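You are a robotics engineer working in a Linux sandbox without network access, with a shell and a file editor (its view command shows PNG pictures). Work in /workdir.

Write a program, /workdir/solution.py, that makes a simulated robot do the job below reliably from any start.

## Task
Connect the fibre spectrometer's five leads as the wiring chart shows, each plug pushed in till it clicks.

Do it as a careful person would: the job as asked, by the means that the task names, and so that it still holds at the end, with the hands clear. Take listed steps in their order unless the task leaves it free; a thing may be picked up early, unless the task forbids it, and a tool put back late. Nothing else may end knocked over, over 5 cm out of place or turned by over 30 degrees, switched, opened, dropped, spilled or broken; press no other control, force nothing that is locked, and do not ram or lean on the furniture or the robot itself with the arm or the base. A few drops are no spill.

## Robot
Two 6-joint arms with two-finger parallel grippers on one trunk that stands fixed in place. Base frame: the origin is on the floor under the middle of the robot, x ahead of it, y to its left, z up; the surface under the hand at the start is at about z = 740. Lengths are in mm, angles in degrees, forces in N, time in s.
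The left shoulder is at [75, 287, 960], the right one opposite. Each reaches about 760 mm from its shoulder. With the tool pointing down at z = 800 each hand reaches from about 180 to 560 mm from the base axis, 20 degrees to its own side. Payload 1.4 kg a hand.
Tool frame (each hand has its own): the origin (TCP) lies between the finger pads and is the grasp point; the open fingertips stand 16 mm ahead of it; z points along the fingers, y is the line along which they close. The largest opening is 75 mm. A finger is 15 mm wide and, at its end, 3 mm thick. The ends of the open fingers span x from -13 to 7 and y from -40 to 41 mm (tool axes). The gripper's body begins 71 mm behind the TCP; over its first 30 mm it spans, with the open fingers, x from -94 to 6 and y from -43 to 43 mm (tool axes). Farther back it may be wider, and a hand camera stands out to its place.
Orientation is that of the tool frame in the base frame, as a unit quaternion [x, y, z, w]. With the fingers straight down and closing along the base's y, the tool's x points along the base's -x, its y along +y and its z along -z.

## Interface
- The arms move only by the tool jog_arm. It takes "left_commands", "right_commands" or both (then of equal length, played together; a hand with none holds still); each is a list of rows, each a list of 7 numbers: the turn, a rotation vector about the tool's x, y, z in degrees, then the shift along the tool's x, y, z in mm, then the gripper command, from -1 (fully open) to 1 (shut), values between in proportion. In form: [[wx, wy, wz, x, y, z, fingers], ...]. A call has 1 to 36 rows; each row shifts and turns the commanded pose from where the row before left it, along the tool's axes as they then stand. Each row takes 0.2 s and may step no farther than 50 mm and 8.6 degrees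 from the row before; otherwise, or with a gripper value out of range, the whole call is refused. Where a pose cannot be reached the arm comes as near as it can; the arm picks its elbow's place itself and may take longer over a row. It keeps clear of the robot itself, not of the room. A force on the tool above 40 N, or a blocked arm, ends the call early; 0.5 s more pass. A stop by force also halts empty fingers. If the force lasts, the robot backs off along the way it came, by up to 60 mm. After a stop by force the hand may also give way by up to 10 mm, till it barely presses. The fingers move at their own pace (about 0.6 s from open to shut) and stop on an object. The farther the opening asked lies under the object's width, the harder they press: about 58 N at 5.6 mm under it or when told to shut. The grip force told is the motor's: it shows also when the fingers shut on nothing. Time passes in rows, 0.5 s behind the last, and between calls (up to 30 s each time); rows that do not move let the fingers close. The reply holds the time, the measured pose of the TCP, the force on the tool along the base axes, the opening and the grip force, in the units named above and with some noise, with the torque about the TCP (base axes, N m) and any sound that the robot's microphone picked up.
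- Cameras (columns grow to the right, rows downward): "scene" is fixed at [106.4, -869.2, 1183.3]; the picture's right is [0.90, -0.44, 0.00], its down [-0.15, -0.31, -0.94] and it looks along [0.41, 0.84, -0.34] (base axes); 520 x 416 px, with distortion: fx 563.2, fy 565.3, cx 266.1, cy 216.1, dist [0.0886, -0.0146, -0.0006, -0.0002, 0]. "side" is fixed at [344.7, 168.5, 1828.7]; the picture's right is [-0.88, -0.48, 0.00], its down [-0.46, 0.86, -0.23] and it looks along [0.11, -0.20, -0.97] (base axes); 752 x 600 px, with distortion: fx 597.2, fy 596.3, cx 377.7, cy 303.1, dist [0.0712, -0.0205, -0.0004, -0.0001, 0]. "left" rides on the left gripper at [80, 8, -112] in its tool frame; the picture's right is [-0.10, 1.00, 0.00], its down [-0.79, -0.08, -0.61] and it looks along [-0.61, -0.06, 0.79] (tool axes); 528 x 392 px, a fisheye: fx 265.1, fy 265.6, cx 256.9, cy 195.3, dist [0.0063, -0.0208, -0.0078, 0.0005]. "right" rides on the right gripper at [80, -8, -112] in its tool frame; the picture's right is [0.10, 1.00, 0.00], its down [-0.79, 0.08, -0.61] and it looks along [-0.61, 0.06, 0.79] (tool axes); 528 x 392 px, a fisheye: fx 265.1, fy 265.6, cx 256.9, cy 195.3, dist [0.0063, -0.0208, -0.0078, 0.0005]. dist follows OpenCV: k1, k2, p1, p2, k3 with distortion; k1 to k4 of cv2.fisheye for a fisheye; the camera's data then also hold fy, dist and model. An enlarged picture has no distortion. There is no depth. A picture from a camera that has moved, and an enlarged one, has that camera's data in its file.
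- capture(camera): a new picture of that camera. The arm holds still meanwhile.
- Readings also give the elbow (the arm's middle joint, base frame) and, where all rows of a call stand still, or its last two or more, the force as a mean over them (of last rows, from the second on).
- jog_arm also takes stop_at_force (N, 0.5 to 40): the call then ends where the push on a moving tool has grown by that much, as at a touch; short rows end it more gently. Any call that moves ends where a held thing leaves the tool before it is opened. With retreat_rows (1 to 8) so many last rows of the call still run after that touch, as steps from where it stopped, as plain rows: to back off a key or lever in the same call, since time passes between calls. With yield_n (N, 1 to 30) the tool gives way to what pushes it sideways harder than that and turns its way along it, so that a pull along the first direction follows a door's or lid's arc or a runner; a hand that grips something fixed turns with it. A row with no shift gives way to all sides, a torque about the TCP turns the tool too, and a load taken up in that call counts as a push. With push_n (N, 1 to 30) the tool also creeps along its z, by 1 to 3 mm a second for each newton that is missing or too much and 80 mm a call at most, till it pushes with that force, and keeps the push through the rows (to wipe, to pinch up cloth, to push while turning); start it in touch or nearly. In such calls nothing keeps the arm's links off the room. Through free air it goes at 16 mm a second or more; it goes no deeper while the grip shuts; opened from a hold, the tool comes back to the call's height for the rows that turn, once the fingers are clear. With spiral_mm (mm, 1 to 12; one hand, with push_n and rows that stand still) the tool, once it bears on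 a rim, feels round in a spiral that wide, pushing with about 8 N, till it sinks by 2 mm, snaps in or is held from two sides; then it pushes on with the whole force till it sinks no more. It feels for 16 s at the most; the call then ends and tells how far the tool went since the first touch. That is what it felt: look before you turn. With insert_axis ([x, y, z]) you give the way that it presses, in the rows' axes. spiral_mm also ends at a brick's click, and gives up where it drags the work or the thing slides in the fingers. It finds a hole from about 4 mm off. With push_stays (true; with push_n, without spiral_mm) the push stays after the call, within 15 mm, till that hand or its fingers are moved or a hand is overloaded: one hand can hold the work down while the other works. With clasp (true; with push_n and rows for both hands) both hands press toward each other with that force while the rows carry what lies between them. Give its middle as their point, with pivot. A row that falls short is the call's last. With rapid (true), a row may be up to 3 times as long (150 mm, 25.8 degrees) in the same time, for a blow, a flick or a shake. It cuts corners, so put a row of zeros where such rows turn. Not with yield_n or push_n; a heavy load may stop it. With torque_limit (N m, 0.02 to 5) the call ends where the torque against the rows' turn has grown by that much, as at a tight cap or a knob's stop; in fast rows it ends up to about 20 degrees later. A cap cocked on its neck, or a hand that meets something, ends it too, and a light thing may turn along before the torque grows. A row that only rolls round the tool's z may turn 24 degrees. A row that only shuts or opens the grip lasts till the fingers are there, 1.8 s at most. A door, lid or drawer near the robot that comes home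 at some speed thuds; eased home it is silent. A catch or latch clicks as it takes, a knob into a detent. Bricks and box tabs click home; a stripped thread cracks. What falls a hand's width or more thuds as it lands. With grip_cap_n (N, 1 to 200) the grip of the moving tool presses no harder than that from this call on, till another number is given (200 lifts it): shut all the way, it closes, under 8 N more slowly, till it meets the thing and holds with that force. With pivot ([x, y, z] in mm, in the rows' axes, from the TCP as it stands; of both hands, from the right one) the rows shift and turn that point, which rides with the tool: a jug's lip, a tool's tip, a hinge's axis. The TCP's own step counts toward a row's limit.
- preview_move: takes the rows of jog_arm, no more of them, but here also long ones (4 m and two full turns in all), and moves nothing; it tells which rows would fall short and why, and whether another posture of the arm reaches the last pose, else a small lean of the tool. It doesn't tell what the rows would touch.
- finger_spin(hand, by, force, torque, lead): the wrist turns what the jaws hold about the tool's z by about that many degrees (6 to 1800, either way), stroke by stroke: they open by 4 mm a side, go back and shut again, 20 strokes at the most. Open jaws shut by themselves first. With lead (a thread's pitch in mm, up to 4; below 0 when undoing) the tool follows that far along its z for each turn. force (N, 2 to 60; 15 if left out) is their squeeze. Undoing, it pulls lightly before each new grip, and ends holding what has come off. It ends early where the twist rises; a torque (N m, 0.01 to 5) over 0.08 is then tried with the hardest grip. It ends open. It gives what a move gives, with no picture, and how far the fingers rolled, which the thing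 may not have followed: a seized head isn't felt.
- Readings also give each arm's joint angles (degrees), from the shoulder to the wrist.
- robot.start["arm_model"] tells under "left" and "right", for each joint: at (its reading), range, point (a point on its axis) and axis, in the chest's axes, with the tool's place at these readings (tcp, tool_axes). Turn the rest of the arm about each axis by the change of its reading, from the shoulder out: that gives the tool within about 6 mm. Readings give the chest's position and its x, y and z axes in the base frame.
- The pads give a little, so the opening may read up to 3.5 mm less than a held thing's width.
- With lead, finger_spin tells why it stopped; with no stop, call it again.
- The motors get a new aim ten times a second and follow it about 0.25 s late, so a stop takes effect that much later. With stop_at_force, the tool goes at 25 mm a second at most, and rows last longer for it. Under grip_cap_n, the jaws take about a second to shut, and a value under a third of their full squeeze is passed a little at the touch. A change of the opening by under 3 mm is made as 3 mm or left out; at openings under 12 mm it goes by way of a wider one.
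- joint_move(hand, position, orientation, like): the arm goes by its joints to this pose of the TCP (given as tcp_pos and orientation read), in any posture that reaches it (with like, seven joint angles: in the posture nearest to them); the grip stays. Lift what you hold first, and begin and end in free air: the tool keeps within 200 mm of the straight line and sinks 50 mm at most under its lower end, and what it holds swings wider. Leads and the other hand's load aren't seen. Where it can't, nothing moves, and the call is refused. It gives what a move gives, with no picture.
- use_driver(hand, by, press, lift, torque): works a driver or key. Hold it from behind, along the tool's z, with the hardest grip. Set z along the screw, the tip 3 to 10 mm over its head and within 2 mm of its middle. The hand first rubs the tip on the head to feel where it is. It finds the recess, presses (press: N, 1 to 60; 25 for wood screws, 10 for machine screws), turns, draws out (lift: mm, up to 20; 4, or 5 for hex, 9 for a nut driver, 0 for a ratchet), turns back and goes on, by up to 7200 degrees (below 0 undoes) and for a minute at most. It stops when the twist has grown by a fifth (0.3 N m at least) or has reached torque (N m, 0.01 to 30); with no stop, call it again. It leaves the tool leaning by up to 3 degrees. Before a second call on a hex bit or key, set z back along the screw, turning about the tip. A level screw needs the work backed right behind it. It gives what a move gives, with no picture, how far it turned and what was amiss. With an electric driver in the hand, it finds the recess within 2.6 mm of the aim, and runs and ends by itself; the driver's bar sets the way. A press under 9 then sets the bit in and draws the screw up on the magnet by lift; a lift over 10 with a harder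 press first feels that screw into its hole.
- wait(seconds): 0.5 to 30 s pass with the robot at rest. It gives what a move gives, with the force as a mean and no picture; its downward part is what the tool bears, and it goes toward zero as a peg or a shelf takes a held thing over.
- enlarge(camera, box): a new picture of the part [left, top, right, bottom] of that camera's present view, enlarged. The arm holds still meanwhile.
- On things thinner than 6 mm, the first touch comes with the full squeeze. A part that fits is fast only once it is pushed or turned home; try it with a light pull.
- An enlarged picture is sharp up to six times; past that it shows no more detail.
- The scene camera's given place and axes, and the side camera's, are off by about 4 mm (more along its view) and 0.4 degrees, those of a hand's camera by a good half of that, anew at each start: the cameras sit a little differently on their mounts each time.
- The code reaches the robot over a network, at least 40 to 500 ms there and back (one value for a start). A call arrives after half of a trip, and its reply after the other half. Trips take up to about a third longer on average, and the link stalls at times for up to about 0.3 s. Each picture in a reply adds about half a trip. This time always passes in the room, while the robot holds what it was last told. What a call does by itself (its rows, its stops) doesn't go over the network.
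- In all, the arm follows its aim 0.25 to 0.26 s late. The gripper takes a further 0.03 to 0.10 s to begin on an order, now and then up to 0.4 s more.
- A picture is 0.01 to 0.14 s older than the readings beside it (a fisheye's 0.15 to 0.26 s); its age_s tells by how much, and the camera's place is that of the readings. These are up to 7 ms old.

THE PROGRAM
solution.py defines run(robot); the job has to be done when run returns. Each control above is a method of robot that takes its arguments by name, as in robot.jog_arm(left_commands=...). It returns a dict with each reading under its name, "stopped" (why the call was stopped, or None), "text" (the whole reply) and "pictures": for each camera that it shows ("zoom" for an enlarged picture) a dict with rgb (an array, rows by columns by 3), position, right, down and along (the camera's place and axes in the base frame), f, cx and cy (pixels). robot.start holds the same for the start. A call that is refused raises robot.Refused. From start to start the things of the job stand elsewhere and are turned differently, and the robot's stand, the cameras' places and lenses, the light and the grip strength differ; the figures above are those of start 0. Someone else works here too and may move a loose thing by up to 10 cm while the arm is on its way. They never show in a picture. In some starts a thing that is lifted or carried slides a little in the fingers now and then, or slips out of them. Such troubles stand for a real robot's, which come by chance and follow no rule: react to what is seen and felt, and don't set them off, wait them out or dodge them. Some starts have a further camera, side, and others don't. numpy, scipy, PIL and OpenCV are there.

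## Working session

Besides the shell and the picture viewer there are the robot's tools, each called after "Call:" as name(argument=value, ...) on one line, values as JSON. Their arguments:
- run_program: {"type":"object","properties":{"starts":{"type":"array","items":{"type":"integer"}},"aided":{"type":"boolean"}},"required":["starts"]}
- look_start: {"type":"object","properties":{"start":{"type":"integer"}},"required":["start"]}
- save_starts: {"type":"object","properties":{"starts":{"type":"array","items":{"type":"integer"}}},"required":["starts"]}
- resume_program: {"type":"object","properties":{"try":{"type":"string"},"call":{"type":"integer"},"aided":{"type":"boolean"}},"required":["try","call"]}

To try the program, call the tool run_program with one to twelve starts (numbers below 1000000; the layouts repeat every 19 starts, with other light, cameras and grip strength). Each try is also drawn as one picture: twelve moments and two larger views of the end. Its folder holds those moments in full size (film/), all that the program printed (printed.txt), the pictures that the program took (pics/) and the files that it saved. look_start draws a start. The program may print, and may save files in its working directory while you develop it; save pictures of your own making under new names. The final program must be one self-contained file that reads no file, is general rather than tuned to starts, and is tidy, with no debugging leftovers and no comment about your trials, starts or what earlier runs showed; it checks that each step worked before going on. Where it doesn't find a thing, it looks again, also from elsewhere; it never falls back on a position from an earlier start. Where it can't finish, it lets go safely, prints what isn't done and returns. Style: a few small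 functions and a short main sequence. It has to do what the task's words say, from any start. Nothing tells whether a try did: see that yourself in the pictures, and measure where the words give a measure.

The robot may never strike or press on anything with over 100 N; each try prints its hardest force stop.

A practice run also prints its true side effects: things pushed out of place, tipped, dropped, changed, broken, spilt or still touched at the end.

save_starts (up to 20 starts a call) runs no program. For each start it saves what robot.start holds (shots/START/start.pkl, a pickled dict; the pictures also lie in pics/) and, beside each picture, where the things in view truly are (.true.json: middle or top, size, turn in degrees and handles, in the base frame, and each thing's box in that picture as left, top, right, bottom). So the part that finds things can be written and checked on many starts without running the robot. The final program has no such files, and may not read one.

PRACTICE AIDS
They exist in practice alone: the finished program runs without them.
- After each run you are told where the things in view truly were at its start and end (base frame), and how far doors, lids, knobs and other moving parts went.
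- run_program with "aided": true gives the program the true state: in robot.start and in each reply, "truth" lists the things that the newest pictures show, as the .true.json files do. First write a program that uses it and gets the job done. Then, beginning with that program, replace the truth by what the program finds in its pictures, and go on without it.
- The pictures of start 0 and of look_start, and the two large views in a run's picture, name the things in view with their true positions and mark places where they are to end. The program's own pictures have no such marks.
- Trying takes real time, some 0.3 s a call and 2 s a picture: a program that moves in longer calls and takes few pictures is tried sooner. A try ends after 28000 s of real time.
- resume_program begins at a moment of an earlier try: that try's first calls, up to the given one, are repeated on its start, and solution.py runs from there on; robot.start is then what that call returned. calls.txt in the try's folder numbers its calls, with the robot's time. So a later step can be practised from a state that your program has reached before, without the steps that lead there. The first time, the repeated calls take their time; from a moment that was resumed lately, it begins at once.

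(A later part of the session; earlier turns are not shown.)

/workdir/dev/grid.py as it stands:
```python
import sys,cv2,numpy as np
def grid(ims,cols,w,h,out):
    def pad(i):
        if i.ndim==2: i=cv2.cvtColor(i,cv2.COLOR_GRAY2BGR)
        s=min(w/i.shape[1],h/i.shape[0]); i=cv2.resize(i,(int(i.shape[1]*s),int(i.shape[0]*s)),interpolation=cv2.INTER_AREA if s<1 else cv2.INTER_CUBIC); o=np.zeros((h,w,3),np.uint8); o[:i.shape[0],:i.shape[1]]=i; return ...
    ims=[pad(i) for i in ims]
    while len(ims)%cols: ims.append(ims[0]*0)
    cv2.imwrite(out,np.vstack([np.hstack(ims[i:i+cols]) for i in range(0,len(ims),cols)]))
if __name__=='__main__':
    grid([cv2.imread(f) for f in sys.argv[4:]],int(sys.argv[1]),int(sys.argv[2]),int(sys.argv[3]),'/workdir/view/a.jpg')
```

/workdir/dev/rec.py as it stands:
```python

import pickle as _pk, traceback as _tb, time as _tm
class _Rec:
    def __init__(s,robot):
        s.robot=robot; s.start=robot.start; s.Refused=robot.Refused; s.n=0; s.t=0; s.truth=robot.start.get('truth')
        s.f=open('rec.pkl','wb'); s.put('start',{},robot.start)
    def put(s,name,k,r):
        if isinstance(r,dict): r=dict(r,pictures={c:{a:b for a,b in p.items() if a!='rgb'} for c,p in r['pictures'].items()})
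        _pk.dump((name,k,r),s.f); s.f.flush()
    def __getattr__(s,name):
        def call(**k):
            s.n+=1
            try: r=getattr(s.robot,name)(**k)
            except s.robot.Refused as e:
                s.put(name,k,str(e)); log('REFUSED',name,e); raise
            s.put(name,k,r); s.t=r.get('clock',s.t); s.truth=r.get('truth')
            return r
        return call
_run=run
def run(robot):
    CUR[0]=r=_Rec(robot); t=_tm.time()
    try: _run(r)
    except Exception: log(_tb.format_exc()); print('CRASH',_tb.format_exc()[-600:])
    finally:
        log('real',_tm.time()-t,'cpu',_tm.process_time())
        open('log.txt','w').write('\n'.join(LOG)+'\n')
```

```bash
cd /workdir && cat src/40_arm.py src/50_survey.py
```

```text
# ---------------------------------------------------------------- the arms

FINGERTIP = np.array([5., 0, 16])  # midway between the tips' lower corners, in the tool frame
WIDE_OPEN = 75


class Arm:
    """One arm: moves it in the row frame and keeps an estimate of how its readings are off.

    The estimate has six joint offsets, six numbers for the base in the row frame, and six for the play that is
    left over at the hand, which is forgotten as the hand moves on.
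    """
    JOINTS = [0, 1, 3, 4, 5, 6]
    STIFFNESS = np.array([2800, 2800, 2800, 280, 280, 280])  # N mm a degree
    DOUBT = np.diag([1.5, 1.5, 1.5, 3, 3, 3, 40, 40, 8, 0.7, 1, 3, 1, 1, 1, 0.25, 0.25, 0.25]) ** 2

    def __init__(self, robot, side, marks):
        self.robot, self.side, self.marks = robot, side, marks
        self.sign = 1 if side == "left" else -1
        self.reply = robot.start
        model = robot.start["arm_model"][side]
        self.chest = frame(robot.start["chest position"])
        self.axes, self.points, self.zero, self.limits = (np.array(model[key])[self.JOINTS]
                                                          for key in ("axis", "point", "at", "range"))
        self.tool = from_axes(model["tcp"], model["tool_axes"])
        self.command, self.opening, self.sounds = self.reading(), WIDE_OPEN, ""
        self.lens = View(robot.start["pictures"][side])
        self.mount = inv(self.reading()) @ self.lens.pose
        self.white = np.ones(3, np.float32)
        self.seat = np.eye(4)
        self.base = np.eye(4)
        self.errors = np.zeros(18)
        self.covariance = self.DOUBT

    def call(self, control, **arguments):
        reply = getattr(self.robot, control)(**arguments)
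        self.sounds += str(reply.get("heard") or "")
        if reply.get("heard") or reply.get("stopped"): log('!!', reply.get("heard"), reply.get("stopped"))  # DEV
        return reply

    def read(self, name):
        return np.array(self.reply[f"{self.side}_{name}"])

    def reading(self):
        return frame(self.read("tcp_pos"), Rotation.from_quat(self.read("orientation")).as_rotvec(degrees=True))

    def angles(self):
        return self.read("joint angles")[self.JOINTS]

    def forward(self, angles):
        pose = self.chest
        for axis, point, angle in zip(self.axes, self.points, angles - self.zero):
            turn = frame(point, axis * angle)
            turn[:3, 3] -= turn[:3, :3] @ point
            pose = pose @ turn
        return pose @ self.tool

    def inverse(self, pose):
        """The joint angles that come nearest to a pose in the base frame."""
        angles = np.array([10., 25, 110, 10, 90, 0])
        for _ in range(25):
            def miss(trial):
                return between(pose, self.forward(trial)) * [1, 1, 1, 4, 4, 4]
            slope = jacobian(miss, angles)
            step = np.linalg.solve(slope.T @ slope + 0.02 * np.eye(6), slope.T @ miss(angles))
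            angles = np.clip(angles - step * min(1, 25 / (norm(step) + 1e-9)), *self.limits.T)
            if norm(step) < 0.05:
                break
        return angles

    def correction(self, angles, errors):
        """What takes a read pose to the true one in the row frame, apart from the play."""
        return self.base @ nudge(errors[6:12]) @ self.forward(angles + errors[:6]) @ inv(self.forward(angles))

    def pose(self):
        """The true pose of the tool."""
        return self.correction(self.angles(), self.errors) @ self.reading() @ nudge(self.errors[12:]) @ self.seat

    def reading_for(self, pose):
        """What the readings will be when the tool truly is at this pose."""
        pose = pose @ inv(nudge(self.errors[12:]) @ self.seat)
        reading = inv(self.correction(self.angles(), self.errors)) @ pose
        return inv(self.correction(self.inverse(reading), self.errors)) @ pose

    def reaches(self, pose):
        reading = inv(self.correction(self.angles(), self.errors)) @ pose
        angles = self.inverse(reading)
        return (norm(between(reading, self.forward(angles))) < 1 and angles[2] > 20
                and abs(self.limits - angles[:, None]).min() > 4)

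    def give(self, point, force):
        """How far the command has to lead the tool for it to exert a force at a point, both in the tool frame."""
        angles = self.angles()
        here = inv(self.forward(angles))
        levers = np.degrees(jacobian(lambda trial: place(here @ self.forward(trial), point), angles))
        return here @ self.forward(angles + force @ levers / self.STIFFNESS)

    def send(self, *poses, pace=30, rest=0):
        """Takes the commanded pose through these poses of the base frame, pace mm a row."""
        rows, before, fingers = [], self.reading(), 1 - 2 * float(self.opening) / WIDE_OPEN
        for pose in poses:
            whole = between(self.command, pose)
            for left in range(int(max(norm(whole[:3]) / pace, norm(whole[3:]) / 6)) + 1, 0, -1):
                step = between(self.command, pose) / left
                rows.append([*step[3:].tolist(), *step[:3].tolist(), fingers])
                self.command = self.command @ nudge(step)
        rows += [[0] * 6 + [fingers]] * rest
        for first in range(0, len(rows), 36):
            self.reply = self.call("jog_arm", **{f"{self.side}_commands": rows[first:first + 36]})
            if self.reply["stopped"]:
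                self.command = self.reading()
                raise Failed(self.reply["stopped"])
        self.forget(0.97 * np.exp(-norm(between(before, self.reading()) * [1, 1, 1, 3, 3, 3]) / 150))

    def forget(self, kept):
        fade = np.r_[np.ones(12), np.full(6, kept)]
        self.errors, self.covariance = self.errors * fade, self.covariance * np.outer(fade, fade)
        self.covariance[12:, 12:] += (1 - kept ** 2) * self.DOUBT[12:, 12:]

    def move(self, *poses, **options):
        self.send(*map(self.reading_for, poses), **options)

    def trim(self, pose, **options):
        """A short move that also makes up for how far the tool trails its command."""
        self.send(self.reading_for(pose) @ inv(self.reading()) @ self.command, **options)

    def set_fingers(self, opening):
        self.opening = opening
        self.send(rest=3)
        return self.read("finger_gap")

    def picture(self, point=None, half=0):
        """A new view: the whole picture, or an enlargement of half pixels around a point of the tool frame."""
        if point is None:
            picture = self.call("capture", camera=self.side)["pictures"][self.side]
        else:
            size = np.array(self.lens.rgb.shape[1::-1])
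            middle = np.clip(self.lens.pixels(place(self.seat, point), self.mount), half, size - half)
            box = [int(edge) for edge in (*(middle - half), *(middle + half))]
            picture = self.call("enlarge", camera=self.side, box=box)["pictures"]["zoom"]
        view = View(picture, self.reading(), self.angles(), self.white)
        view.pose = inv(self.seat) @ self.mount
        return view

    def look(self, point=None, half=0):
        """A new view, registered in the row frame; an enlarged one is centred on a point of that frame."""
        view = self.picture(None if point is None else place(inv(self.pose()), point), half)
        self.register(view)
        return view

    def sighted(self):
        """The tool's pose by the camera alone, since the readings miss how the arm bends under a push."""
        view = self.picture()
        on_tool, view.pose = view.pose, self.pose() @ view.pose
        locate(view, self.marks, np.diag([4, 4, 4, 1, 1, 1]) ** 2)
        return view.pose @ inv(on_tool)

    def register(self, view, guess=None):
        """Gives a view its true pose, and learns the arm's errors from it. Tells how many marks were seen."""
        def camera(errors):
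            return self.correction(view.angles, errors) @ view.tool @ nudge(errors[12:]) @ self.mount
        view.pose = expected = camera(self.errors)
        slope = jacobian(lambda errors: between(expected, camera(errors)), self.errors)
        prior = slope @ self.covariance @ slope.T
        step, spread, agreeing = locate(view, self.marks, prior, guess)
        view.step, view.spread, view.agreeing = step, spread, agreeing  # DEV
        if agreeing >= 3:
            gain = self.covariance @ slope.T @ inv(prior)
            self.covariance = self.covariance - gain @ (prior - spread) @ gain.T
            for _ in range(3):
                self.errors = self.errors + gain @ (step - between(expected, camera(self.errors)))
        view.pose = camera(self.errors)
        return agreeing

    def find_row(self, unit, y):
        """Looks for a unit from y, and from beside that if need be, to get the first fix on the row."""
        for aside, x in ((0, 370), (80, 330), (-80, 400), (160, 350), (-160, 350)):
            self.send(tool_pose((x, y + aside, BENCH_Z + 210), 38), rest=2)
            view = self.picture()
            view.pose = read = view.tool @ self.mount
            for guess in search_unit(view, unit):
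                self.base = frame((*-inv(guess @ inv(read))[:2, 3], -BENCH_Z))
                kept = self.errors, self.covariance
                if self.register(view, guess) >= 4:
                    return
                self.errors, self.covariance = kept
        raise Failed("the units were not found")

    def relearn(self, views):
        """Works the errors out afresh from these views, starting from the present estimate."""
        self.covariance = self.DOUBT
        for view in views:
            self.forget(0)
            self.register(view)

    def find_fingertips(self):
        """Measures how the open fingers sit before the camera. Tells whether both tips were seen."""
        view, tips = self.picture(FINGERTIP, 85), []
        sight = FINGERTIP - view.pose[:3, 3]
        right, down = np.array([0., 1, 0]), np.array([-sight[2], 0, sight[0]]) / norm(sight)
        for sign in (-1, 1):
            tip = FINGERTIP + right * sign * self.read("finger_gap") / 2
            out, low, _ = np.moveaxis(lattice((0, 0, 0), sign * np.eye(3)[0], np.eye(3)[1], 12, 12, 0.15), -1, 0)
            finger = (low > -0.25) & (out > -0.17 * low) & (out < 2.7 + 0.8 * low)
            best, across, along = best_match(view.sample(lattice(tip, right, down, 26, 26, 0.15)).mean(-1),
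                                             cv2.GaussianBlur(-finger.astype(np.float32), (0, 0), 1))
            log('tip', best, across * .15, along * .15)  # DEV
            if best < 0.85:
                return False
            tips.append(tip + 0.15 * (across * right + along * down) - view.pose[:3, 3])
        middle = view.pose[:3, 3] + np.mean(tips, 0) * self.read("finger_gap") / norm(tips[1] - tips[0])
        self.seat = self.seat @ frame(middle - FINGERTIP)
        return True


def park(arm):
    rest = tool_pose((300, arm.sign * 480, BENCH_Z + 230), 25)
    if norm(between(arm.command, rest)) > 1:
        arm.send(rest)


def make_way(arms, arm):
    """Parks the other arm, so that this one has the bench to itself."""
    park(arms[arm is arms[0]])
    return arm


def calibrate(arm, unit, y):
    """Finds the row, learns the arm's errors and the lettering on this side, and measures the fingers' place."""
    arm.find_row(unit, y)
    middle, views, lettered = (unit.left + unit.right) / 2, [], []
    for x, out, z, lean, yaw in ((-45, -60, 170, 25, 0), (-45, 130, 170, 25, 10), (-95, 170, 110, 42, 0),
                                 (-95, 45, 110, 42, 0), (-95, -45, 110, 42, 0), (-95, -175, 110, 42, 0),
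                                 (-160, -60, 70, 40, 25), (-160, 90, 70, 40, -25)):
        arm.move(tool_pose((x, middle + arm.sign * out, z), lean, arm.sign * yaw), rest=2)
        views.append(arm.look())
        if lean > 40:
            lettered.append(arm.look((0, middle + arm.sign * out, SOCKET_Z), 75))
    arm.relearn(lettered + views)
    for view in lettered:
        if locate(view, arm.marks[:2 * len(CHART)], Arm.DOUBT[12:, 12:] / 4)[2] >= 2:
            learn_lettering(view, arm.marks)
    for out in (300, 200, 100, 0, -100):
        arm.move(tool_pose((-190, middle + arm.sign * out, 190), 0), rest=2)
        if arm.find_fingertips():
            break
    else:
        raise Failed(f"the {arm.side} fingertips were not seen")
    bench = [view.sample(lattice((-30, view.pose[1, 3], 0), RIGHT, NEARER, 200, 40, 4)) for view in views]
    white = np.median(bench, (0, 1, 2))
    arm.white = white / white.mean()
    log(arm.side, 'base', arm.base[:3, 3], arm.errors[:12], arm.seat[:3, 3], arm.white, len(arm.marks))  # DEV


# ---------------------------------------------------------------- what lies where

def home(socket):
    """The pose of a plug that is pushed fully into this socket."""
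    return frame((0, socket.y, SOCKET_Z))


def middle(plug):
    return place(plug.pose, PLUG_MIDDLE)


def on_bench(plug):
    return plug.pose[2, 3] < SOCKET_Z / 2


class Bench:
    """The loose plugs that have been seen, and the sockets that are done."""

    def __init__(self):
        self.loose, self.done, self.setbacks = [], set(), Counter()

    def open_sockets(self, colour=None):
        return [socket for socket in CHART if socket not in self.done and colour in (None, socket.colour)]

    def plugs(self, colour):
        return sorted((plug for plug in self.loose if plug.colour == colour), key=lambda plug: -middle(plug)[1])

    def besides(self, plug):
        return [other for other in self.loose if other is not plug]

    def note(self, plug):
        """Takes a sighting in, in place of older ones that it contradicts."""
        same = [other for other in self.loose if other.colour == plug.colour and norm(middle(other) - middle(plug)) > 10]
        others = [other for other in self.loose if other.colour != plug.colour]
        self.loose = others + [plug, *same][:len(self.open_sockets(plug.colour))]

    def survey(self, arm, y, span, nearer=False):
        """Looks down on the bench within span of y, along the units or nearer the robot. Gives the plugs seen."""
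        arm.opening = WIDE_OPEN
        arm.move(tool_pose((-190, y, 200), 0) if nearer else tool_pose((-130, y, 200), 10), rest=2)
        view, centre, seen = arm.look(), np.array([-190 if nearer else -85, y, PLUG_HEIGHT / 2]), []
        plugged = [view.pixels(place(home(socket), PLUG_MIDDLE)) for socket in self.done]

        def covered(point):
            return (abs(point - centre) < (105, span, SOCKET_Z / 2)).all()
        self.loose = [plug for plug in self.loose if not covered(middle(plug))]
        for colour in filter(self.open_sockets, SHAPES):
            points = [point for point in blobs(view, colour, lattice(centre, RIGHT, NEARER, 2 * span + 60, 270, 2))
                      if covered(point) and all(norm(view.pixels(point) - pixel) > 12 for pixel in plugged)]
            for point in points[:4]:
                pose, share = plug_on_bench(arm.look(point, 40), colour, point, range(0, 360, 12))
                log('seen', colour, point[:2], between(np.eye(4), pose), share, err(colour, pose))  # DEV
                if share > 0.55:
                    seen.append(Plug(colour, pose))
                    self.note(seen[-1])
        return seen

    def check(self, arm, socket):
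        """Looks down on a socket and notes whether its plug is home, or sticks out, or is not there."""
        arm.move(tool_pose((-35, socket.y, 135), 5), rest=2)
        arm.look()
        pose, share = plug_in_socket(arm.look(place(home(socket), PLUG_MIDDLE), 45), socket.colour, home(socket))
        log('check', socket.name, between(home(socket), pose), share)  # DEV
        self.done.discard(socket)
        if share > 0.4 and pose[0, 3] > -1.5:
            self.done.add(socket)
        elif share > 0.4:
            self.note(Plug(socket.colour, pose))
```

```bash
cd /workdir && cat src/60_plan.py src/70_hands.py src/80_run.py; cat dev/hooks.py dev/build.py
```

```text
# ---------------------------------------------------------------- choosing what to do next

Grip = namedtuple("Grip", "lean back skew")
Step = namedtuple("Step", "arm plug grip socket")
GRIPS = sorted((Grip(*grip) for grip in product((40, 46, 34), (0, 4, 8), (0, -10, 10, -20, 20))),
               key=lambda grip: abs(grip.lean - 40) + 1.2 * grip.back + 0.8 * abs(grip.skew))
SHIFTING_GRIPS = [Grip(lean, back, turn + skew) for back, skew, turn, lean
                  in product((0, 8, 16), (0, -20, 20, -35, 35), (0, 180), (30, 46, 10))]
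SLACK_SPAN = 260  # a lead whose plugs are farther apart than this drags the loose one along


def grip_pose(grip):
    """The tool in the plug's frame. The fingertips stay just above the plug's underside."""
    return tool_pose((-15.5 - grip.back, 0, -4.3), grip.lean, grip.skew) @ frame(-FINGERTIP)


def upright(pose):
    return frame(pose[:3, 3], (0, 0, heading(pose)))


def opening_for(plug, grip):
    return SHAPES[plug.colour].width + 11 + 25 * abs(np.sin(np.radians(grip.skew)))


@cache
def hand_points(opening):
    """Points all over the fingers, and on the camera's corners, in the tool frame."""
    points = list(product((76, 100), (-20, 20), (-108, -132)))
    for z in np.linspace(16, -70, 18):
        front, thick = np.interp(z, (-55, -35, 0, 16), (-102, -50, -13, -6)), np.interp(z, (-55, -10, 16), (24, 7, 3))
        across = opening / 2 + np.linspace(0, thick, 3)
        points += product(np.linspace(6, front, int(2 - front / 7)), np.r_[across, -across], [z])
    return np.array(points)


def obstacles(bench, plug):
    """Boxes, each as its pose and half its size, around the units, the sphere's dome and all plugs but this one."""
    boxes = [(frame((60, (unit.left + unit.right) / 2, 0)), (60, (unit.left - unit.right) / 2, unit.height))
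             for unit in UNITS] + [(frame((58, -177, 0)), (36, 36, 132))]
    plugs = bench.besides(plug) + [Plug(socket.colour, home(socket)) for socket in bench.done]
    return boxes + [(other.pose @ frame(PLUG_MIDDLE), (20, SHAPES[other.colour].width / 2 - 1, PLUG_HEIGHT / 2 - 1))
                    for other in plugs]


def has_room(arm, pose, opening, boxes):
    points = place(pose, hand_points(opening))
    return all((abs(place(inv(box), points)) - half).max(1).min() > 3 for box, half in boxes) and arm.reaches(pose)


def find_grip(arm, bench, plug, socket):
    """A grip with which the arm can take the plug and, if a socket is given, plug it in; or None."""
    boxes, width = obstacles(bench, plug), SHAPES[plug.colour].width
    if socket and abs(plug.pose[2, 2]) < 0.7:
        return None

    @cache
    def fits(grip):
        return socket is None or has_room(arm, home(socket) @ grip_pose(grip), width + 8, boxes)
    grips = (grip for grip in (GRIPS if socket else SHIFTING_GRIPS) if fits(grip._replace(skew=0))
             and has_room(arm, upright(plug.pose) @ grip_pose(grip), opening_for(plug, grip), boxes))
    return [None, *islice(grips, 1 + bench.setbacks[plug.colour] % 4)][-1]


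def covered_by(socket, plugs, depth):
    """The plugs that will lie under this socket's plug and cable."""
    return [plug for plug in plugs if abs(middle(plug)[1] - socket.y) < 34 and middle(plug)[0] > -depth]


def stretch(arm, y):
    """How far a place in the row lies to the side of the arm's shoulder."""
    return abs(y - place(arm.base @ arm.chest, arm.points[0])[1])


def nearer_arm(arms, y):
    return make_way(arms, min(arms, key=lambda arm: stretch(arm, y)))


def pairings(bench):
    """Each loose plug with its socket: the left plug of a lead goes to the left socket."""
    for colour in SHAPES:
        plugs, sockets = bench.plugs(colour), bench.open_sockets(colour)
        if len(plugs) == 1:
            sockets.sort(key=lambda socket: abs(socket.y - middle(plugs[0])[1]))
        yield from zip(plugs, sockets)


def choose(arms, bench):
    """The next step. One without a socket only shifts a plug that lies awkwardly or in the way."""
    def cost(arm, plug, socket):
        others, spot = bench.besides(plug), middle(plug)
        drag = sum(max(norm(middle(other) - home(socket)[:3, 3]) - SLACK_SPAN, 0)
                   for other in others if other.colour == plug.colour)
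        return (1000 * len(covered_by(socket, others, 75)) + 400 * len(covered_by(socket, others, 200)) + 4 * drag
                + 500 * bench.setbacks[plug.colour] + 0.3 * norm(spot - arm.pose()[:3, 3])
                + max(stretch(arm, socket.y) - 300, 0) + max(stretch(arm, spot[1]) - 300, 0) - 3000 * (not on_bench(plug)))
    options = sorted(((arm, *pair) for pair in pairings(bench) for arm in arms), key=lambda option: cost(*option))
    for arm, plug, socket in options:
        if not covered_by(socket, bench.besides(plug), 75) and (grip := find_grip(arm, bench, plug, socket)):
            return Step(arm, plug, grip, socket)
    for arm, plug, _ in sorted(options, key=lambda option: cost(*option) / 10 - middle(option[1])[0]):
        if grip := find_grip(arm, bench, plug, None):
            return Step(arm, plug, grip, None)
    return None


# ---------------------------------------------------------------- handling plugs

AIMS = [(0, 0.3), (0, 1.8), (0, -1.5), (1.8, 0.3), (-1.8, 0.3)]  # left of and above the socket, try by try


def drawn_back(pose, distance):
    return pose @ frame((0, 0, -distance))


def raised(pose, z):
    return frame((0, 0, max(z - pose[2, 3], 0))) @ pose


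def holds(arm):
    return arm.opening == 0 and arm.read("finger_gap") > 2


def grasp(arm, plug, grip):
    """Takes a last look at the plug and shuts the fingers on it. Gives its pose in the tool frame."""
    pose, tool = upright(plug.pose), grip_pose(grip)
    arm.opening = opening_for(plug, grip)
    arm.move(raised(drawn_back(pose @ tool, 40), 100), drawn_back(pose @ tool, 40), rest=2)
    arm.look()
    if on_bench(plug):
        yaws = heading(pose) + np.arange(-16, 17, 8)
        seen, share = plug_on_bench(arm.look(middle(plug), 45), plug.colour, middle(plug), yaws)
        log('close', between(pose, seen), share, err(plug.colour, seen))  # DEV
        if share < 0.4 or norm(between(pose, upright(seen)) * [1, 1, 1, 1, 1, 0.6]) > 8:
            raise Failed(f"the {plug.colour} plug is not where it was seen")
        pose = upright(seen)
    arm.trim(drawn_back(pose @ tool, 20))
    arm.trim(drawn_back(pose @ tool, 7))
    arm.trim(pose @ tool)
    off, gap = between(pose, arm.pose() @ inv(tool)), arm.set_fingers(0)
    log('grasp', off, gap, arm.read('mean force'))  # DEV
    width = SHAPES[plug.colour].width if plug.pose[2, 2] > 0.7 else PLUG_HEIGHT
    if not (5 if grip.back > 10 else width - 2.5) < gap < width + 0.7:
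        arm.set_fingers(opening_for(plug, grip))
        raise Failed(f"the fingers did not close on the {plug.colour} plug alone")
    return inv(frame(off[:3] * (1, 0, 1)) @ grip_pose(grip._replace(skew=180 * round(grip.skew / 180))))


def let_go(arm):
    """Opens the fingers and draws the hand back and up."""
    if arm.opening == 0:
        arm.set_fingers(max(arm.read("finger_gap"), 10) + 11)
    pose = drawn_back(arm.pose(), 40)
    arm.move(pose, raised(pose, 125))


def lay_down(arm, bench, plug, held):
    """Lowers the held plug onto a free spot, flat, and pointing toward the units as far as the wrist allows."""
    now, boxes = arm.pose() @ held, obstacles(bench, plug)
    y = now[1, 3] + np.clip(np.mean([socket.y for socket in CHART if socket.colour == plug.colour]) - now[1, 3], -40, 40)
    rolls = (0,) if plug.pose[2, 2] > 0.7 else (-40, 40)
    for turn, aside, x, roll in product((0, 0.3, 0.5, 0.7, 1), (0, -30, 30, -60, 60), (-110, -140), rolls):
        pose = lying((x, y + aside, PLUG_HEIGHT / 2 + 1.5 + abs(roll) / 8), turn * heading(now), roll) @ inv(held)
        if has_room(arm, pose, 20, boxes) and has_room(arm, pose, 44, boxes):
            arm.move(raised(arm.pose(), 60), raised(pose, 60), raised(pose, pose[2, 3] + 10))
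            arm.trim(pose)
            return
    arm.move(frame((0, 0, PLUG_HEIGHT / 2 + 3 - now[2, 3])) @ upright(now) @ inv(held))


def measure_hold(arm, socket, held):
    """Holds the plug over bare bench, and measures how it sits in the fingers."""
    for x, aside in (-115, 0), (-135, -25), (-135, 25):
        arm.move(tool_pose((x, socket.y + aside, 72), 5), rest=2)
        if not holds(arm):
            break
        pose, share = plug_in_hand(arm.picture(place(held, PLUG_MIDDLE), 42), socket.colour, held)
        log('hand', between(held, pose), share, arm.read('finger_gap'), err(socket.colour, arm.pose() @ pose))  # DEV
        if share > 0.42:
            return pose
    raise Failed(f"the {socket.colour} plug has slipped")


def line_up(arm, socket, held, aim):
    """Brings the plug's nose just before the socket, in ever shorter moves."""
    def before(distance):
        return home(socket) @ frame((-SHAPES[socket.colour].nose - distance, *aim)) @ inv(held)
    arm.move(before(45), before(22), rest=2)
    arm.look()
    arm.look(home(socket)[:3, 3], 75)
    for distance in (14, 8, 3):
        arm.trim(before(distance))


def push_in(arm, socket, held, aim):
    """Pushes straight and ever harder till the click, then eases off. Gives how far the plug seems to stand out."""
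    nose, trail = SHAPES[socket.colour].nose, inv(arm.reading()) @ arm.command
    depth, asked, twist, arm.sounds = 1.5 - nose, np.zeros(3), np.zeros(3), ""

    def command(spot, force):
        pose = home(socket) @ frame(spot, twist) @ inv(held)
        return arm.reading_for(pose) @ trail @ arm.give(held[:3, 3], held[:3, :3] @ force)
    for force in range(0, 31, 3):
        arm.send(command((depth + 1.5, *aim), asked), pace=10, rest=2)
        off = between(home(socket), arm.sighted() @ held)
        log('F', force, asked, off, arm.read('mean force'), err(socket.colour, home(socket) @ nudge(off)))  # DEV
        depth = off[0]
        if "snap" in arm.sounds or norm(off[1:3]) > 5 or (force >= 12 and depth < 3.5 - nose) or force == 30:
            break
        asked += np.clip((arm.read("mean force") + (force, 0, 0)) / 2, -2, 2) + (3, 0, 0)
        twist = np.clip(twist - off[3:] / 2, -3, 3)
    twist = np.zeros(3)
    arm.send(command(off[:3], asked / 2), command(off[:3], asked / 12), pace=12, rest=2)
    log('eased', arm.read('mean force'))  # DEV
    return 0 if "snap" in arm.sounds else -depth


def plug_in(arm, socket, held):
    for aim in AIMS:
        held = measure_hold(arm, socket, held)
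        line_up(arm, socket, held, aim)
        if push_in(arm, socket, held, aim) < 1.5:
            return
        arm.move(frame(40 * NEARER) @ arm.pose(), pace=8)
    raise Failed(f"the {socket.colour} plug did not go into {socket.name}")


def carry_out(step, bench):
    """Takes the plug and plugs it in or shifts it. Whatever happens, the hand ends empty and clear."""
    arm, plug, grip, socket = step
    bench.loose, plugged = bench.besides(plug), False
    try:
        held = grasp(arm, plug, grip)
        try:
            clear = drawn_back(arm.pose(), 40) if on_bench(plug) else frame(40 * NEARER) @ arm.pose()
            arm.move(clear, raised(clear, 70), pace=15)
            if socket:
                plug_in(arm, socket, held)
                plugged = True
        finally:
            if holds(arm) and not plugged:
                lay_down(arm, bench, plug, held)
    finally:
        let_go(arm)
    if plugged:
        bench.check(arm, socket)


# ---------------------------------------------------------------- the job

def search(arms, bench):
    """Looks for missing plugs: in their sockets, then all over the bench, from a little elsewhere each time."""
    for socket in bench.open_sockets():
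        bench.check(nearer_arm(arms, socket.y), socket)
    bench.setbacks["search"] += 1
    for nearer, y in product((False, True), np.arange(250, -700, -180) + 60 * (bench.setbacks["search"] % 3 - 1)):
        bench.survey(nearer_arm(arms, y), y, 130, nearer)
        if choose(arms, bench):
            return


def advance(arms, bench):
    """Chooses a step, looks afresh at its plug, and carries it out."""
    seen = []
    for _ in range(4):
        step = choose(arms, bench)
        if step is None:
            return search(arms, bench)
        make_way(arms, step.arm)
        if not on_bench(step.plug) or any(plug is step.plug for plug in seen):
            break
        x, y, _ = middle(step.plug)
        seen += bench.survey(step.arm, y, 70, x < -180)
    log('STEP', step.arm.side, step.plug.colour, middle(step.plug), heading(step.plug.pose), step.grip, step.socket)  # DEV
    try:
        carry_out(step, bench)
    except Failed:
        bench.setbacks[step.plug.colour] += 1
        raise


def get_bearings(arms, bench):
    left, right = arms
    calibrate(make_way(arms, left), UNITS[1], 180)
    for y in (160, -80):
        bench.survey(left, y, 125)
    calibrate(make_way(arms, right), UNITS[3], place(inv(left.base), (0, -355, 0))[1])
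    for y in (-320, -560):
        bench.survey(right, y, 125)


def connect_all(arms, bench):
    for _ in range(4 * len(CHART)):
        try:
            if bench.open_sockets():
                advance(arms, bench)
            else:
                for socket in sorted(CHART, key=lambda socket: -socket.y):
                    bench.check(nearer_arm(arms, socket.y), socket)
                if not bench.open_sockets():
                    return
        except Failed as reason:
            log('FAILED', reason)  # DEV
            print(f"Trying again: {reason}.")
        if max(bench.setbacks.values(), default=0) > 6:
            return


def run(robot):
    marks, bench = known_marks(), Bench()
    arms = [Arm(robot, side, marks) for side in ("left", "right")]
    try:
        get_bearings(arms, bench)
        connect_all(arms, bench)
        for arm in arms:
            park(arm)
    except Failed as reason:
        print(f"Stopped: {reason}.")
    for socket in bench.open_sockets():
        print(f"Not done: the {socket.colour} plug is not in {socket.name}.")
    print(f"{len(bench.done)} of {len(CHART)} plugs are in.")

np.set_printoptions(suppress=True,precision=2,linewidth=200)
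LOG=[]
CUR=[None]
def log(*a):
    r=CUR[0]
    LOG.append((f'[{r.n} {r.t:.0f}s] ' if r else '')+' '.join(str(round(x,2)) if isinstance(x,(float,np.floating)) else str(x) for x in a))
def dbg(*a,**k): pass
def truth(colour=None):
    r=CUR[0]
    return [(t['centre'],t['yaw']+90,t['tilt']) for t in (r.truth or []) if t['name']==f'{colour} plug']
def err(colour,pose):
    r=CUR[0]
    if not r or not r.truth: return ''
    c=place(pose,((SHAPES[colour].nose-38)/2,0,0))
    return 'T'+str([(np.round(np.array(t[0])-c,1).tolist(),round(t[1]-heading(pose)),round(t[2]-90-np.degrees(np.arcsin(pose[2,0])),1).item()) for t in truth(colour) if abs(t[0][2]-740-c[2])<12 and c[2]>20])
import sys,glob,re
main=sys.argv[1] if len(sys.argv)>1 else None
src=''.join(open(f).read() for f in sorted(glob.glob('/workdir/src/[0-9]*.py')))
if main=='final':
    src=''.join(l for l in src.splitlines(True) if not l.rstrip().endswith('# DEV')).rstrip()+'\n'
else:
    open('/workdir/dev/lib.py','w').write(src+open('/workdir/dev/hooks.py').read())
    src+=open('/workdir/dev/hooks.py').read()+(open(main).read() if main else '')+open('/workdir/dev/rec.py').read()
open('/workdir/solution.py','w').write(src)
```

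```bash
cd /workdir && cat dev/rec.py dev/replay.py dev/show.py dev/stiff2.py; ls runs dev; grep -n "STEP\|FAILED\|!!\|check\|hand " runs/011_start27/log.txt | cut -c1-200 | head -100
```

```text
import pickle as _pk, traceback as _tb, time as _tm
class _Rec:
    def __init__(s,robot):
        s.robot=robot; s.start=robot.start; s.Refused=robot.Refused; s.n=0; s.t=0; s.truth=robot.start.get('truth')
        s.f=open('rec.pkl','wb'); s.put('start',{},robot.start)
    def put(s,name,k,r):
        if isinstance(r,dict): r=dict(r,pictures={c:{a:b for a,b in p.items() if a!='rgb'} for c,p in r['pictures'].items()})
        _pk.dump((name,k,r),s.f); s.f.flush()
    def __getattr__(s,name):
        def call(**k):
            s.n+=1
            try: r=getattr(s.robot,name)(**k)
            except s.robot.Refused as e:
                s.put(name,k,str(e)); log('REFUSED',name,e); raise
            s.put(name,k,r); s.t=r.get('clock',s.t); s.truth=r.get('truth')
            return r
        return call
_run=run
def run(robot):
    CUR[0]=r=_Rec(robot); t=_tm.time()
    try: _run(r)
    except Exception: log(_tb.format_exc()); print('CRASH',_tb.format_exc()[-600:])
    finally:
        log('real',_tm.time()-t,'cpu',_tm.process_time())
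        open('log.txt','w').write('\n'.join(LOG)+'\n')
import pickle,cv2,sys,os,numpy as np
def calls(d):
    out=[]
    with open(d+'/rec.pkl','rb') as f:
        while True:
            try: out.append(pickle.load(f))
            except EOFError: break
    n=-1; ids=sorted({int(f.split('_')[0]) for f in os.listdir(d+'/pics')})
    for _,_,r in out:
        if isinstance(r,dict) and r['pictures']: n+=1; r['_n']=ids[min(n,len(ids)-1)]
    return out
def withpics(d,i,r):
    r=dict(r,pictures={c:dict(p,rgb=cv2.imread(f'{d}/pics/{r["_n"]:03d}_{c}.png')[...,::-1].copy()) for c,p in r['pictures'].items()}); return r
class End(BaseException): pass
class Replay:
    class Refused(Exception): pass
    def __init__(s,d,stop=10**9):
        s.d=d; s.c=calls(d); s.start=withpics(d,0,s.c[0][2]); s.n=0; s.t=0; s.truth=None; s.stop=stop
    def __getattr__(s,name):
        def call(**k):
            s.n+=1
            if s.n>=min(len(s.c),s.stop): raise End('end')
            n,k0,r=s.c[s.n]
            if n!=name: raise End(f'diverged at {s.n}: {name} vs {n}')
            if isinstance(r,str): raise s.Refused(r)
            s.t=r.get('clock',s.t); s.truth=r.get('truth')
            return withpics(s.d,s.n,r)
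        return call
def module(path):
    import types; m=types.ModuleType('sol'); exec(compile(open(path).read(),path,'exec'),m.__dict__); return m
def replay(d,m,stop=10**9):
    m.CUR[0]=r=Replay(d,stop)
    try: m._run(r)
    except End as e: m.log(e)
    return r
from replay import *
from grid import grid
def overlay(m,v,shape,pose,edges=None,gain=1.3):
    im=np.clip(v.rgb*gain,0,255).astype(np.uint8)[...,::-1].copy()
    pts,n=m.outline(v,shape,pose,.6)
    for q in v.pixels(m.place(pose,pts)): cv2.circle(im,(int(q[0]*16),int(q[1]*16)),16,(0,255,255),-1,cv2.LINE_AA,4)
    if edges is not None:
        for q in edges: cv2.circle(im,(int(q[0]*16),int(q[1]*16)),16,(255,0,255),-1,cv2.LINE_AA,4)
    return im
def label(im,t):
    cv2.putText(im,t,(5,22),0,.7,(0,0,0),4); cv2.putText(im,t,(5,22),0,.7,(255,255,255),1); return im
if __name__=='__main__':
    os.system('rm -f /workdir/view/a.jpg')
    d='/workdir/runs/'+sys.argv[1]; want=[int(a) for a in sys.argv[4:]]
    m=module(d+'/solution.py'); ims={}
    def dbg(kind,v=0,shape=0,pose=0,edges=0,*a):
        if kind!='plug': return
        n=m.CUR[0].n
        if n in want and (n not in ims or a[-1]>ims[n][0]): ims[n]=(a[-1],overlay(m,v,shape,pose,edges))
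    m.dbg=dbg; r=replay(d,m,max(want)+1); out=[]
    for n in want:
        im=ims[n][1] if n in ims else list(withpics(d,n,r.c[n][2])['pictures'].values())[0]['rgb'][...,::-1]
        out.append(label(im[::-1,::-1].copy(),str(n)))
    grid(out,int(sys.argv[2]),int(sys.argv[3]),int(sys.argv[3]),'/workdir/view/a.jpg')
from replay import *
D=[]
for d in sys.argv[1:]:
    d='/workdir/runs/'+d
    m=module(d+'/solution.py'); sg=m.Arm.sighted; send=m.Arm.send
    globals().update({k:v for k,v in m.__dict__.items() if not k.startswith('__')})
    def s3(a,*p,**k):
        try: send(a,*p,**k)
        except m.Failed: a.bad=1; raise
    def s2(a):
        T=sg(a); fr=sys._getframe(1).f_locals
        q=a.angles(); F=a.forward(q); J=jacobian(lambda t:between(F,a.forward(t)),q)
        def dqs(rel):
            dq=np.zeros(6)
            for _ in range(12): dq=dq+np.linalg.solve(jacobian(lambda t:between(a.forward(q+dq),a.forward(t)),q+dq),between(inv(F)@a.forward(q+dq),rel))
            return dq
        R=a.reading()[:3,:3]; f=a.read('mean force'); W=np.r_[R.T@f/1000*57.3,R.T@a.read('wrist_torque')]
        if not hasattr(a,'bad'): D.append((m.CUR[0].n,a.side,dqs(inv(a.reading())@a.command),dqs(inv(T)@a.pose()),-J.T@W,f,a.read('wrist_torque'),fr.get('twist')))
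        return T
    m.Arm.sighted=s2; m.Arm.send=s3; m.print=lambda *a:0; replay(d,m,int(os.environ.get('N',10**6)))
for n,s,dq,fl,t,f,tq,tw in D[:int(os.environ.get('SHOW',0))]: print(n,s[0],dq[1:4],fl[1:4],t[1:4],f,tq[1],tw[1].round(1))
for side in ('left','right'):
  for j in range(6):
    E=[x for x in D if x[1]==side]
    t=np.array([x[4][j] for x in E]); o=[]
    for k in (2,3):
        y=np.array([x[k][j] for x in E]); c=np.polyfit(t,y,1); o+=[c,np.std(y-np.polyval(c,t)).round(2)]
    print(side,j,t.std().round(2),*o)
dev:
ba.pkl
ba.py
base.py
blk.py
build.py
cal1.py
cal2.py
cam.py
col.py
errfit.py
fing.py
grid.py
grip.py
hand.pkl
hooks.py
ih.py
lib.py
m2.py
mont.py
mosaic.py
ortho.py
rec.py
replay.py
rough.py
show.py
stiff.py
stiff2.py
t_hand.py
t_hand2.py
tips.py
tr.py
x_ins.py
x_shape.py
x_survey.py

runs:
002_start0
003_start0
004_start0
005_start0
005_start10
005_start15
005_start3
006_start8
007_start8
008_start8
009_start8
010_start27
011_start27
30:[83 102s] STEP right red [ -98.9  -561.96    5.93] 14.17 Grip(lean=40, back=0, skew=0) Socket(colour='red', name='mini computer DATA', y=-520)
33:[93 117s] hand [-0.04  0.26 -0.99  0.08 -0.15  0.13] 0.71 16.0 T[([504.0, 232.7, 742.8], -1, -0.3)]
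42:[116 144s] !! snap stopped in row 4 (right hand): the arm was blocked; the commanded pose is now the measured one
43:[117 145s] !! pop stopped in row 3 (right hand): the force on the tool passed its limit at 40 N (the readings are from after the stop); the commanded pose is now the measured one
44:[119 148s] FAILED stopped in row 3 (right hand): the force on the tool passed its limit at 40 N (the readings are from after the stop); the commanded pose is now the measured one
48:[124 151s] STEP right blue [ -66.15 -384.1     4.42] 2.31 Grip(lean=40, back=0, skew=0) Socket(colour='blue', name='spectrometer FIBRE', y=-355)
51:[134 166s] hand [ 0.57  0.32 -1.43  0.04 -0.8   0.07] 0.58 12.0 T[([504.1, 233.9, 743.1], 0, -0.9)]
60:[157 193s] !! snap None
63:[164 203s] check spectrometer FIBRE [ 0.19  0.1  -0.01  0.88 -0.03  0.07] 1.0
65:[168 209s] STEP left black [-49.23 187.67   6.4 ] -36.72 Grip(lean=40, back=0, skew=0) Socket(colour='black', name='power unit OUT', y=160)
68:[178 224s] hand [ 1.24 -0.3   0.6  -0.09 -1.21 -0.02] 0.55 12.0 T[([504.4, 235.7, 741.5], 1, -0.3)]
74:[195 244s] !! snap None
77:[202 253s] check power unit OUT [-0.75 -0.08 -0.03 -2.05  0.02  0.31] 0.96
80:[206 256s] STEP left black [-108.31  109.8     5.92] -8.23 Grip(lean=40, back=0, skew=0) Socket(colour='black', name='light source POWER', y=55)
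83:[216 271s] hand [ 0.37 -0.38 -0.14 -0.09 -0.91 -0.11] 0.6 12.0 T[([504.2, 235.9, 742.1], 0, -0.9)]
90:[235 294s] !! snap None
93:[242 303s] check light source POWER [-0.93  0.03 -0.03 -1.56  0.   -0.23] 0.98
97:[247 306s] STEP left orange [-134.92   59.97    6.41] 13.52 Grip(lean=40, back=0, skew=0) Socket(colour='orange', name='light source LIGHT', y=0)
100:[257 322s] hand [-1.09 -0.44  0.41 -0.03 -1.61 -0.09] 0.47 12.0 T[([504.7, 236.1, 742.8], 0, -0.7)]
109:[280 349s] !! None stopped in row 4 (left hand): the arm was blocked; the commanded pose is now the measured one
110:[281 351s] !! None stopped in row 3 (left hand): the force on the tool passed its limit at 56 N (the readings are from after the stop); the commanded pose is now the measured one
111:[283 354s] FAILED stopped in row 3 (left hand): the force on the tool passed its limit at 56 N (the readings are from after the stop); the commanded pose is now the measured one
113:[286 356s] STEP left green [ -66.41 -130.56    5.28] 4.02 Grip(lean=40, back=0, skew=0) Socket(colour='green', name='light source SHUTTER', y=-55)
116:[296 371s] hand [ 0.05 -0.22  2.57 -0.12 -4.05 -0.06] 0.57 16.0 T[([505.2, 235.0, 739.9], 1, -3.2)]
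125:[319 398s] !! None stopped in row 4 (left hand): the arm was blocked; the commanded pose is now the measured one
126:[320 400s] !! None stopped in row 4 (left hand): the force on the tool passed its limit at 55 N (the readings are from after the stop); the commanded pose is now the measured one
127:[322 403s] FAILED stopped in row 4 (left hand): the force on the tool passed its limit at 55 N (the readings are from after the stop); the commanded pose is now the measured one
131:[327 406s] STEP left orange [-111.94  -34.1     5.91] 17.8 Grip(lean=40, back=4, skew=0) Socket(colour='orange', name='sample sphere IN', y=-150)
134:[337 421s] hand [ 0.01 -0.23  0.17 -0.03 -0.65  0.04] 0.64 12.0 T[([505.9, 237.2, 740.5], 1, -0.1)]
141:[356 443s] !! snap None
144:[363 452s] check sample sphere IN [-0.08 -0.31  0.   -0.61 -0.03  0.02] 0.99
147:[368 460s] STEP right red [-123.03 -468.07    6.42] 10.37 Grip(lean=40, back=4, skew=0) Socket(colour='red', name='spectrometer DATA', y=-410)
150:[378 475s] hand [-0.94  0.23 -1.16  0.02 -0.5   0.02] 0.69 16.0 T[([504.9, 233.0, 743.4], 0, -0.4)]
158:[399 500s] !! snap None
161:[406 509s] check spectrometer DATA [ 0.18  0.01  0.01  0.03 -0.04  0.21] 0.99
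163:[409 513s] STEP right red [ -32.61 -520.58    6.17] 16.44 Grip(lean=40, back=4, skew=0) Socket(colour='red', name='mini computer DATA', y=-520)
166:[419 528s] hand [ 0.3   0.13 -1.06  0.04  0.19 -0.02] 0.72 16.0 T[([504.6, 233.4, 741.7], 0, 0.2)]
175:[442 554s] !! snap None
178:[449 564s] check mini computer DATA [-0.85  0.24 -0.03  1.24 -0.01  0.24] 0.99
181:[453 569s] STEP right blue [ -70.95 -287.73    5.83] 0.95 Grip(lean=30, back=0, skew=0) None
186:[469 590s] STEP right green [ -58.87 -225.01    5.8 ] -7.86 Grip(lean=40, back=4, skew=0) Socket(colour='green', name='spectrometer SYNC', y=-299.2)
189:[479 604s] hand [-1.36  0.11  1.06  0.03 -2.73 -0.1 ] 0.58 16.2 T[([505.6, 232.7, 741.4], 0, -1.8)]
199:[504 634s] !! None stopped in row 4 (right hand): the arm was blocked; the commanded pose is now the measured one
200:[505 636s] !! None stopped in row 4 (right hand): the force on the tool passed its limit at 50 N (the readings are from after the stop); the commanded pose is now the measured one
201:[507 639s] FAILED stopped in row 4 (right hand): the force on the tool passed its limit at 50 N (the readings are from after the stop); the commanded pose is now the measured one
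204:[511 641s] STEP right blue [-108.35 -281.98    6.28] 0.66 Grip(lean=40, back=0, skew=0) Socket(colour='blue', name='sample sphere OUT', y=-205)
207:[521 656s] hand [-0.18  0.42 -0.42  0.02 -0.86  0.1 ] 0.59 12.0 T[([503.8, 233.7, 743.6], -1, -0.8)]
213:[538 676s] !! snap None
216:[545 685s] check sample sphere OUT [-6.  0.  0.  0.  0.  0.] 0
217:[549 694s] check light source LIGHT [-3.93  0.06  0.01  0.44 -0.01  0.21] 0.79
218:[552 697s] check light source SHUTTER [-6.93 -0.69 -0.04 -0.72  0.06  2.78] 0.79
219:[556 706s] check spectrometer SYNC [-3.9  -0.46 -0.03 -0.23  0.18 -0.3 ] 0.98
220:[560 715s] check sample sphere OUT [-1.26  0.53 -0.   -0.8  -0.06 -0.14] 1.0
221:[562 721s] STEP left orange [-17.93   0.01  40.01] 0.21 Grip(lean=40, back=4, skew=0) Socket(colour='orange', name='light source LIGHT', y=0)
223:[571 735s] hand [ 1.04 -0.26 -0.34 -0.04  0.93  0.04] 0.49 12.0 T[([504.6, 234.1, 741.2], 0, -0.1)]
232:[594 762s] !! None stopped in row 5 (left hand): the arm was blocked; the commanded pose is now the measured one
233:[595 764s] !! None stopped in row 3 (left hand): the force on the tool passed its limit at 48 N (the readings are from after the stop); the commanded pose is now the measured one
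234:[597 767s] FAILED stopped in row 3 (left hand): the force on the tool passed its limit at 48 N (the readings are from after the stop); the commanded pose is now the measured one
235:[597 767s] STEP left green [-20.92 -56.37  39.98] 2.78 Grip(lean=46, back=0, skew=0) Socket(colour='green', name='light source SHUTTER', y=-55)
237:[606 779s] hand [ 1.26 -0.25  0.14 -0.17 -0.88 -0.02] 0.74 16.2 T[([505.6, 234.6, 740.5], 1, -0.1)]
244:[625 802s] !! snap None
247:[632 811s] check light source SHUTTER [ 0.12  0.16  0.01 -0.37 -0.08 -0.  ] 1.0
248:[633 815s] STEP right green [ -17.9  -299.59   40.01] -0.3 Grip(lean=46, back=0, skew=0) Socket(colour='green', name='spectrometer SYNC', y=-299.2)
250:[642 830s] hand [ 1.38  0.13  0.12 -0.09  0.09  0.04] 0.72 16.2 T[([598.7, 479.5, 735.4], 0, 35.2), ([503.7, 234.5, 742.4], 0, 0.2)]
258:[663 854s] !! snap None
261:[670 864s] check spectrometer SYNC [ 0.3  -0.46 -0.03 -0.35  0.13 -0.24] 0.94
262:[674 872s] check light source LIGHT [-4.07  0.13  0.02 -0.1  -0.01 -0.02] 0.62
263:[676 877s] STEP left orange [-18.07   0.14  40.01] -0.02 Grip(lean=46, back=0, skew=0) Socket(colour='orange', name='light source LIGHT', y=0)
265:[685 891s] hand [ 1.32 -0.36 -0.56 -0.06 -0.68 -0.1 ] 0.54 12.0 T[([504.8, 234.6, 741.5], 0, -0.8)]
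275:[710 921s] !! None stopped in row 3 (left hand): the arm was blocked; the commanded pose is now the measured one
276:[711 923s] !! None stopped in row 3 (left hand): the force on the tool passed its limit at 59 N (the readings are from after the stop); the commanded pose is now the measured one
277:[713 926s] FAILED stopped in row 3 (left hand): the force on the tool passed its limit at 59 N (the readings are from after the stop); the commanded pose is now the measured one
278:[716 929s] check light source LIGHT [-3.8   0.1   0.02 -0.32 -0.04  0.42] 0.78
279:[718 933s] STEP left orange [-17.8   -0.    40.01] 0.42 Grip(lean=40, back=0, skew=-10) Socket(colour='orange', name='light source LIGHT', y=0)
281:[725 943s] !! None stopped in row 3 (left hand): the force on the tool passed its limit at 49 N (the readings are from after the stop); the commanded pose is now the measured one
282:[726 944s] !! None stopped in row 3 (left hand): the force on the tool passed its limit at 50 N (the readings are from after the stop); the commanded pose is now the measured one
283:[728 947s] FAILED stopped in row 3 (left hand): the force on the tool passed its limit at 50 N (the readings are from after the stop); the commanded pose is now the measured one
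284:[731 950s] check light source LIGHT [-4.06  0.64  0.01  0.47 -0.01 -1.06] 0.6
285:[733 954s] STEP left orange [-18.06   0.9   40.01] -1.06 Grip(lean=40, back=0, skew=0) Socket(colour='orange', name='light source LIGHT', y=0)
287:[742 968s] hand [ 1.49 -0.35 -0.52 -0.1  -0.46  0.02] 0.52 12.0 T[([505.2, 235.0, 741.8], 0, -0.5)]
297:[767 998s] !! None stopped in row 4 (left hand): the arm was blocked; the commanded pose is now the measured one
298:[768 999s] !! None stopped in row 3 (left hand): the force on the tool passed its limit at 66 N (the readings are from after the stop); the commanded pose is now the measured one
299:[770 1002s] FAILED stopped in row 3 (left hand): the force on the tool passed its limit at 66 N (the readings are from after the stop); the commanded pose is now the measured one
300:[773 1005s] check light source LIGHT [-2.73 -0.08 -0.02  0.31  0.06  1.  ] 0.52
301:[775 1010s] STEP left orange [-16.72  -0.33  39.99] 1.0 Grip(lean=40, back=4, skew=0) Socket(colour='orange', name='light source LIGHT', y=0)
303:[784 1024s] hand [-0.31 -0.11  0.23  0.07  0.9   0.04] 0.48 12.3 T[([506.3, 234.4, 740.5], 0, 0.4)]
316:[816 1068s] hand [ 0.29 -0.05 -0.13 -0.01 -0.34  0.01] 0.46 12.0 T[([509.0, 234.7, 739.3], -4, 0.8), ([691.0, 68.7, 729.3], -1, 59.8)]
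326:[841 1100s] !! None stopped in row 4 (left hand): the arm was blocked; the commanded pose is now the measured one
327:[842 1101s] !! None stopped in row 3 (left hand): the force on the tool passed its limit at 65 N (the readings are from after the stop); the commanded pose is now the measured one
328:[844 1104s] FAILED stopped in row 3 (left hand): the force on the tool passed its limit at 65 N (the readings are from after the stop); the commanded pose is now the measured one
329:[847 1107s] check light source LIGHT [-2.79  0.1   0.    0.02 -0.   -0.08] 0.72
330:[849 1111s] STEP left orange [-16.79   0.12  40.  ] -0.08 Grip(lean=46, back=0, skew=0) Socket(colour='orange', name='light source LIGHT', y=0)
332:[858 1125s] hand [ 0.77 -0.34  0.5  -0.01  0.66 -0.1 ] 0.63 12.0 T[([505.4, 234.2, 740.7], 0, 0.2)]
342:[883 1155s] !! None stopped in row 4 (left hand): the arm was blocked; the commanded pose is now the measured one
343:[884 1157s] !! None stopped in row 3 (left hand): the force on the tool passed its limit at 52 N (the readings are from after the stop); the commanded pose is now the measured one
344:[886 1160s] FAILED stopped in row 3 (left hand): the force on the tool passed its limit at 52 N (the readings are from after the stop); the commanded pose is now the measured one
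```

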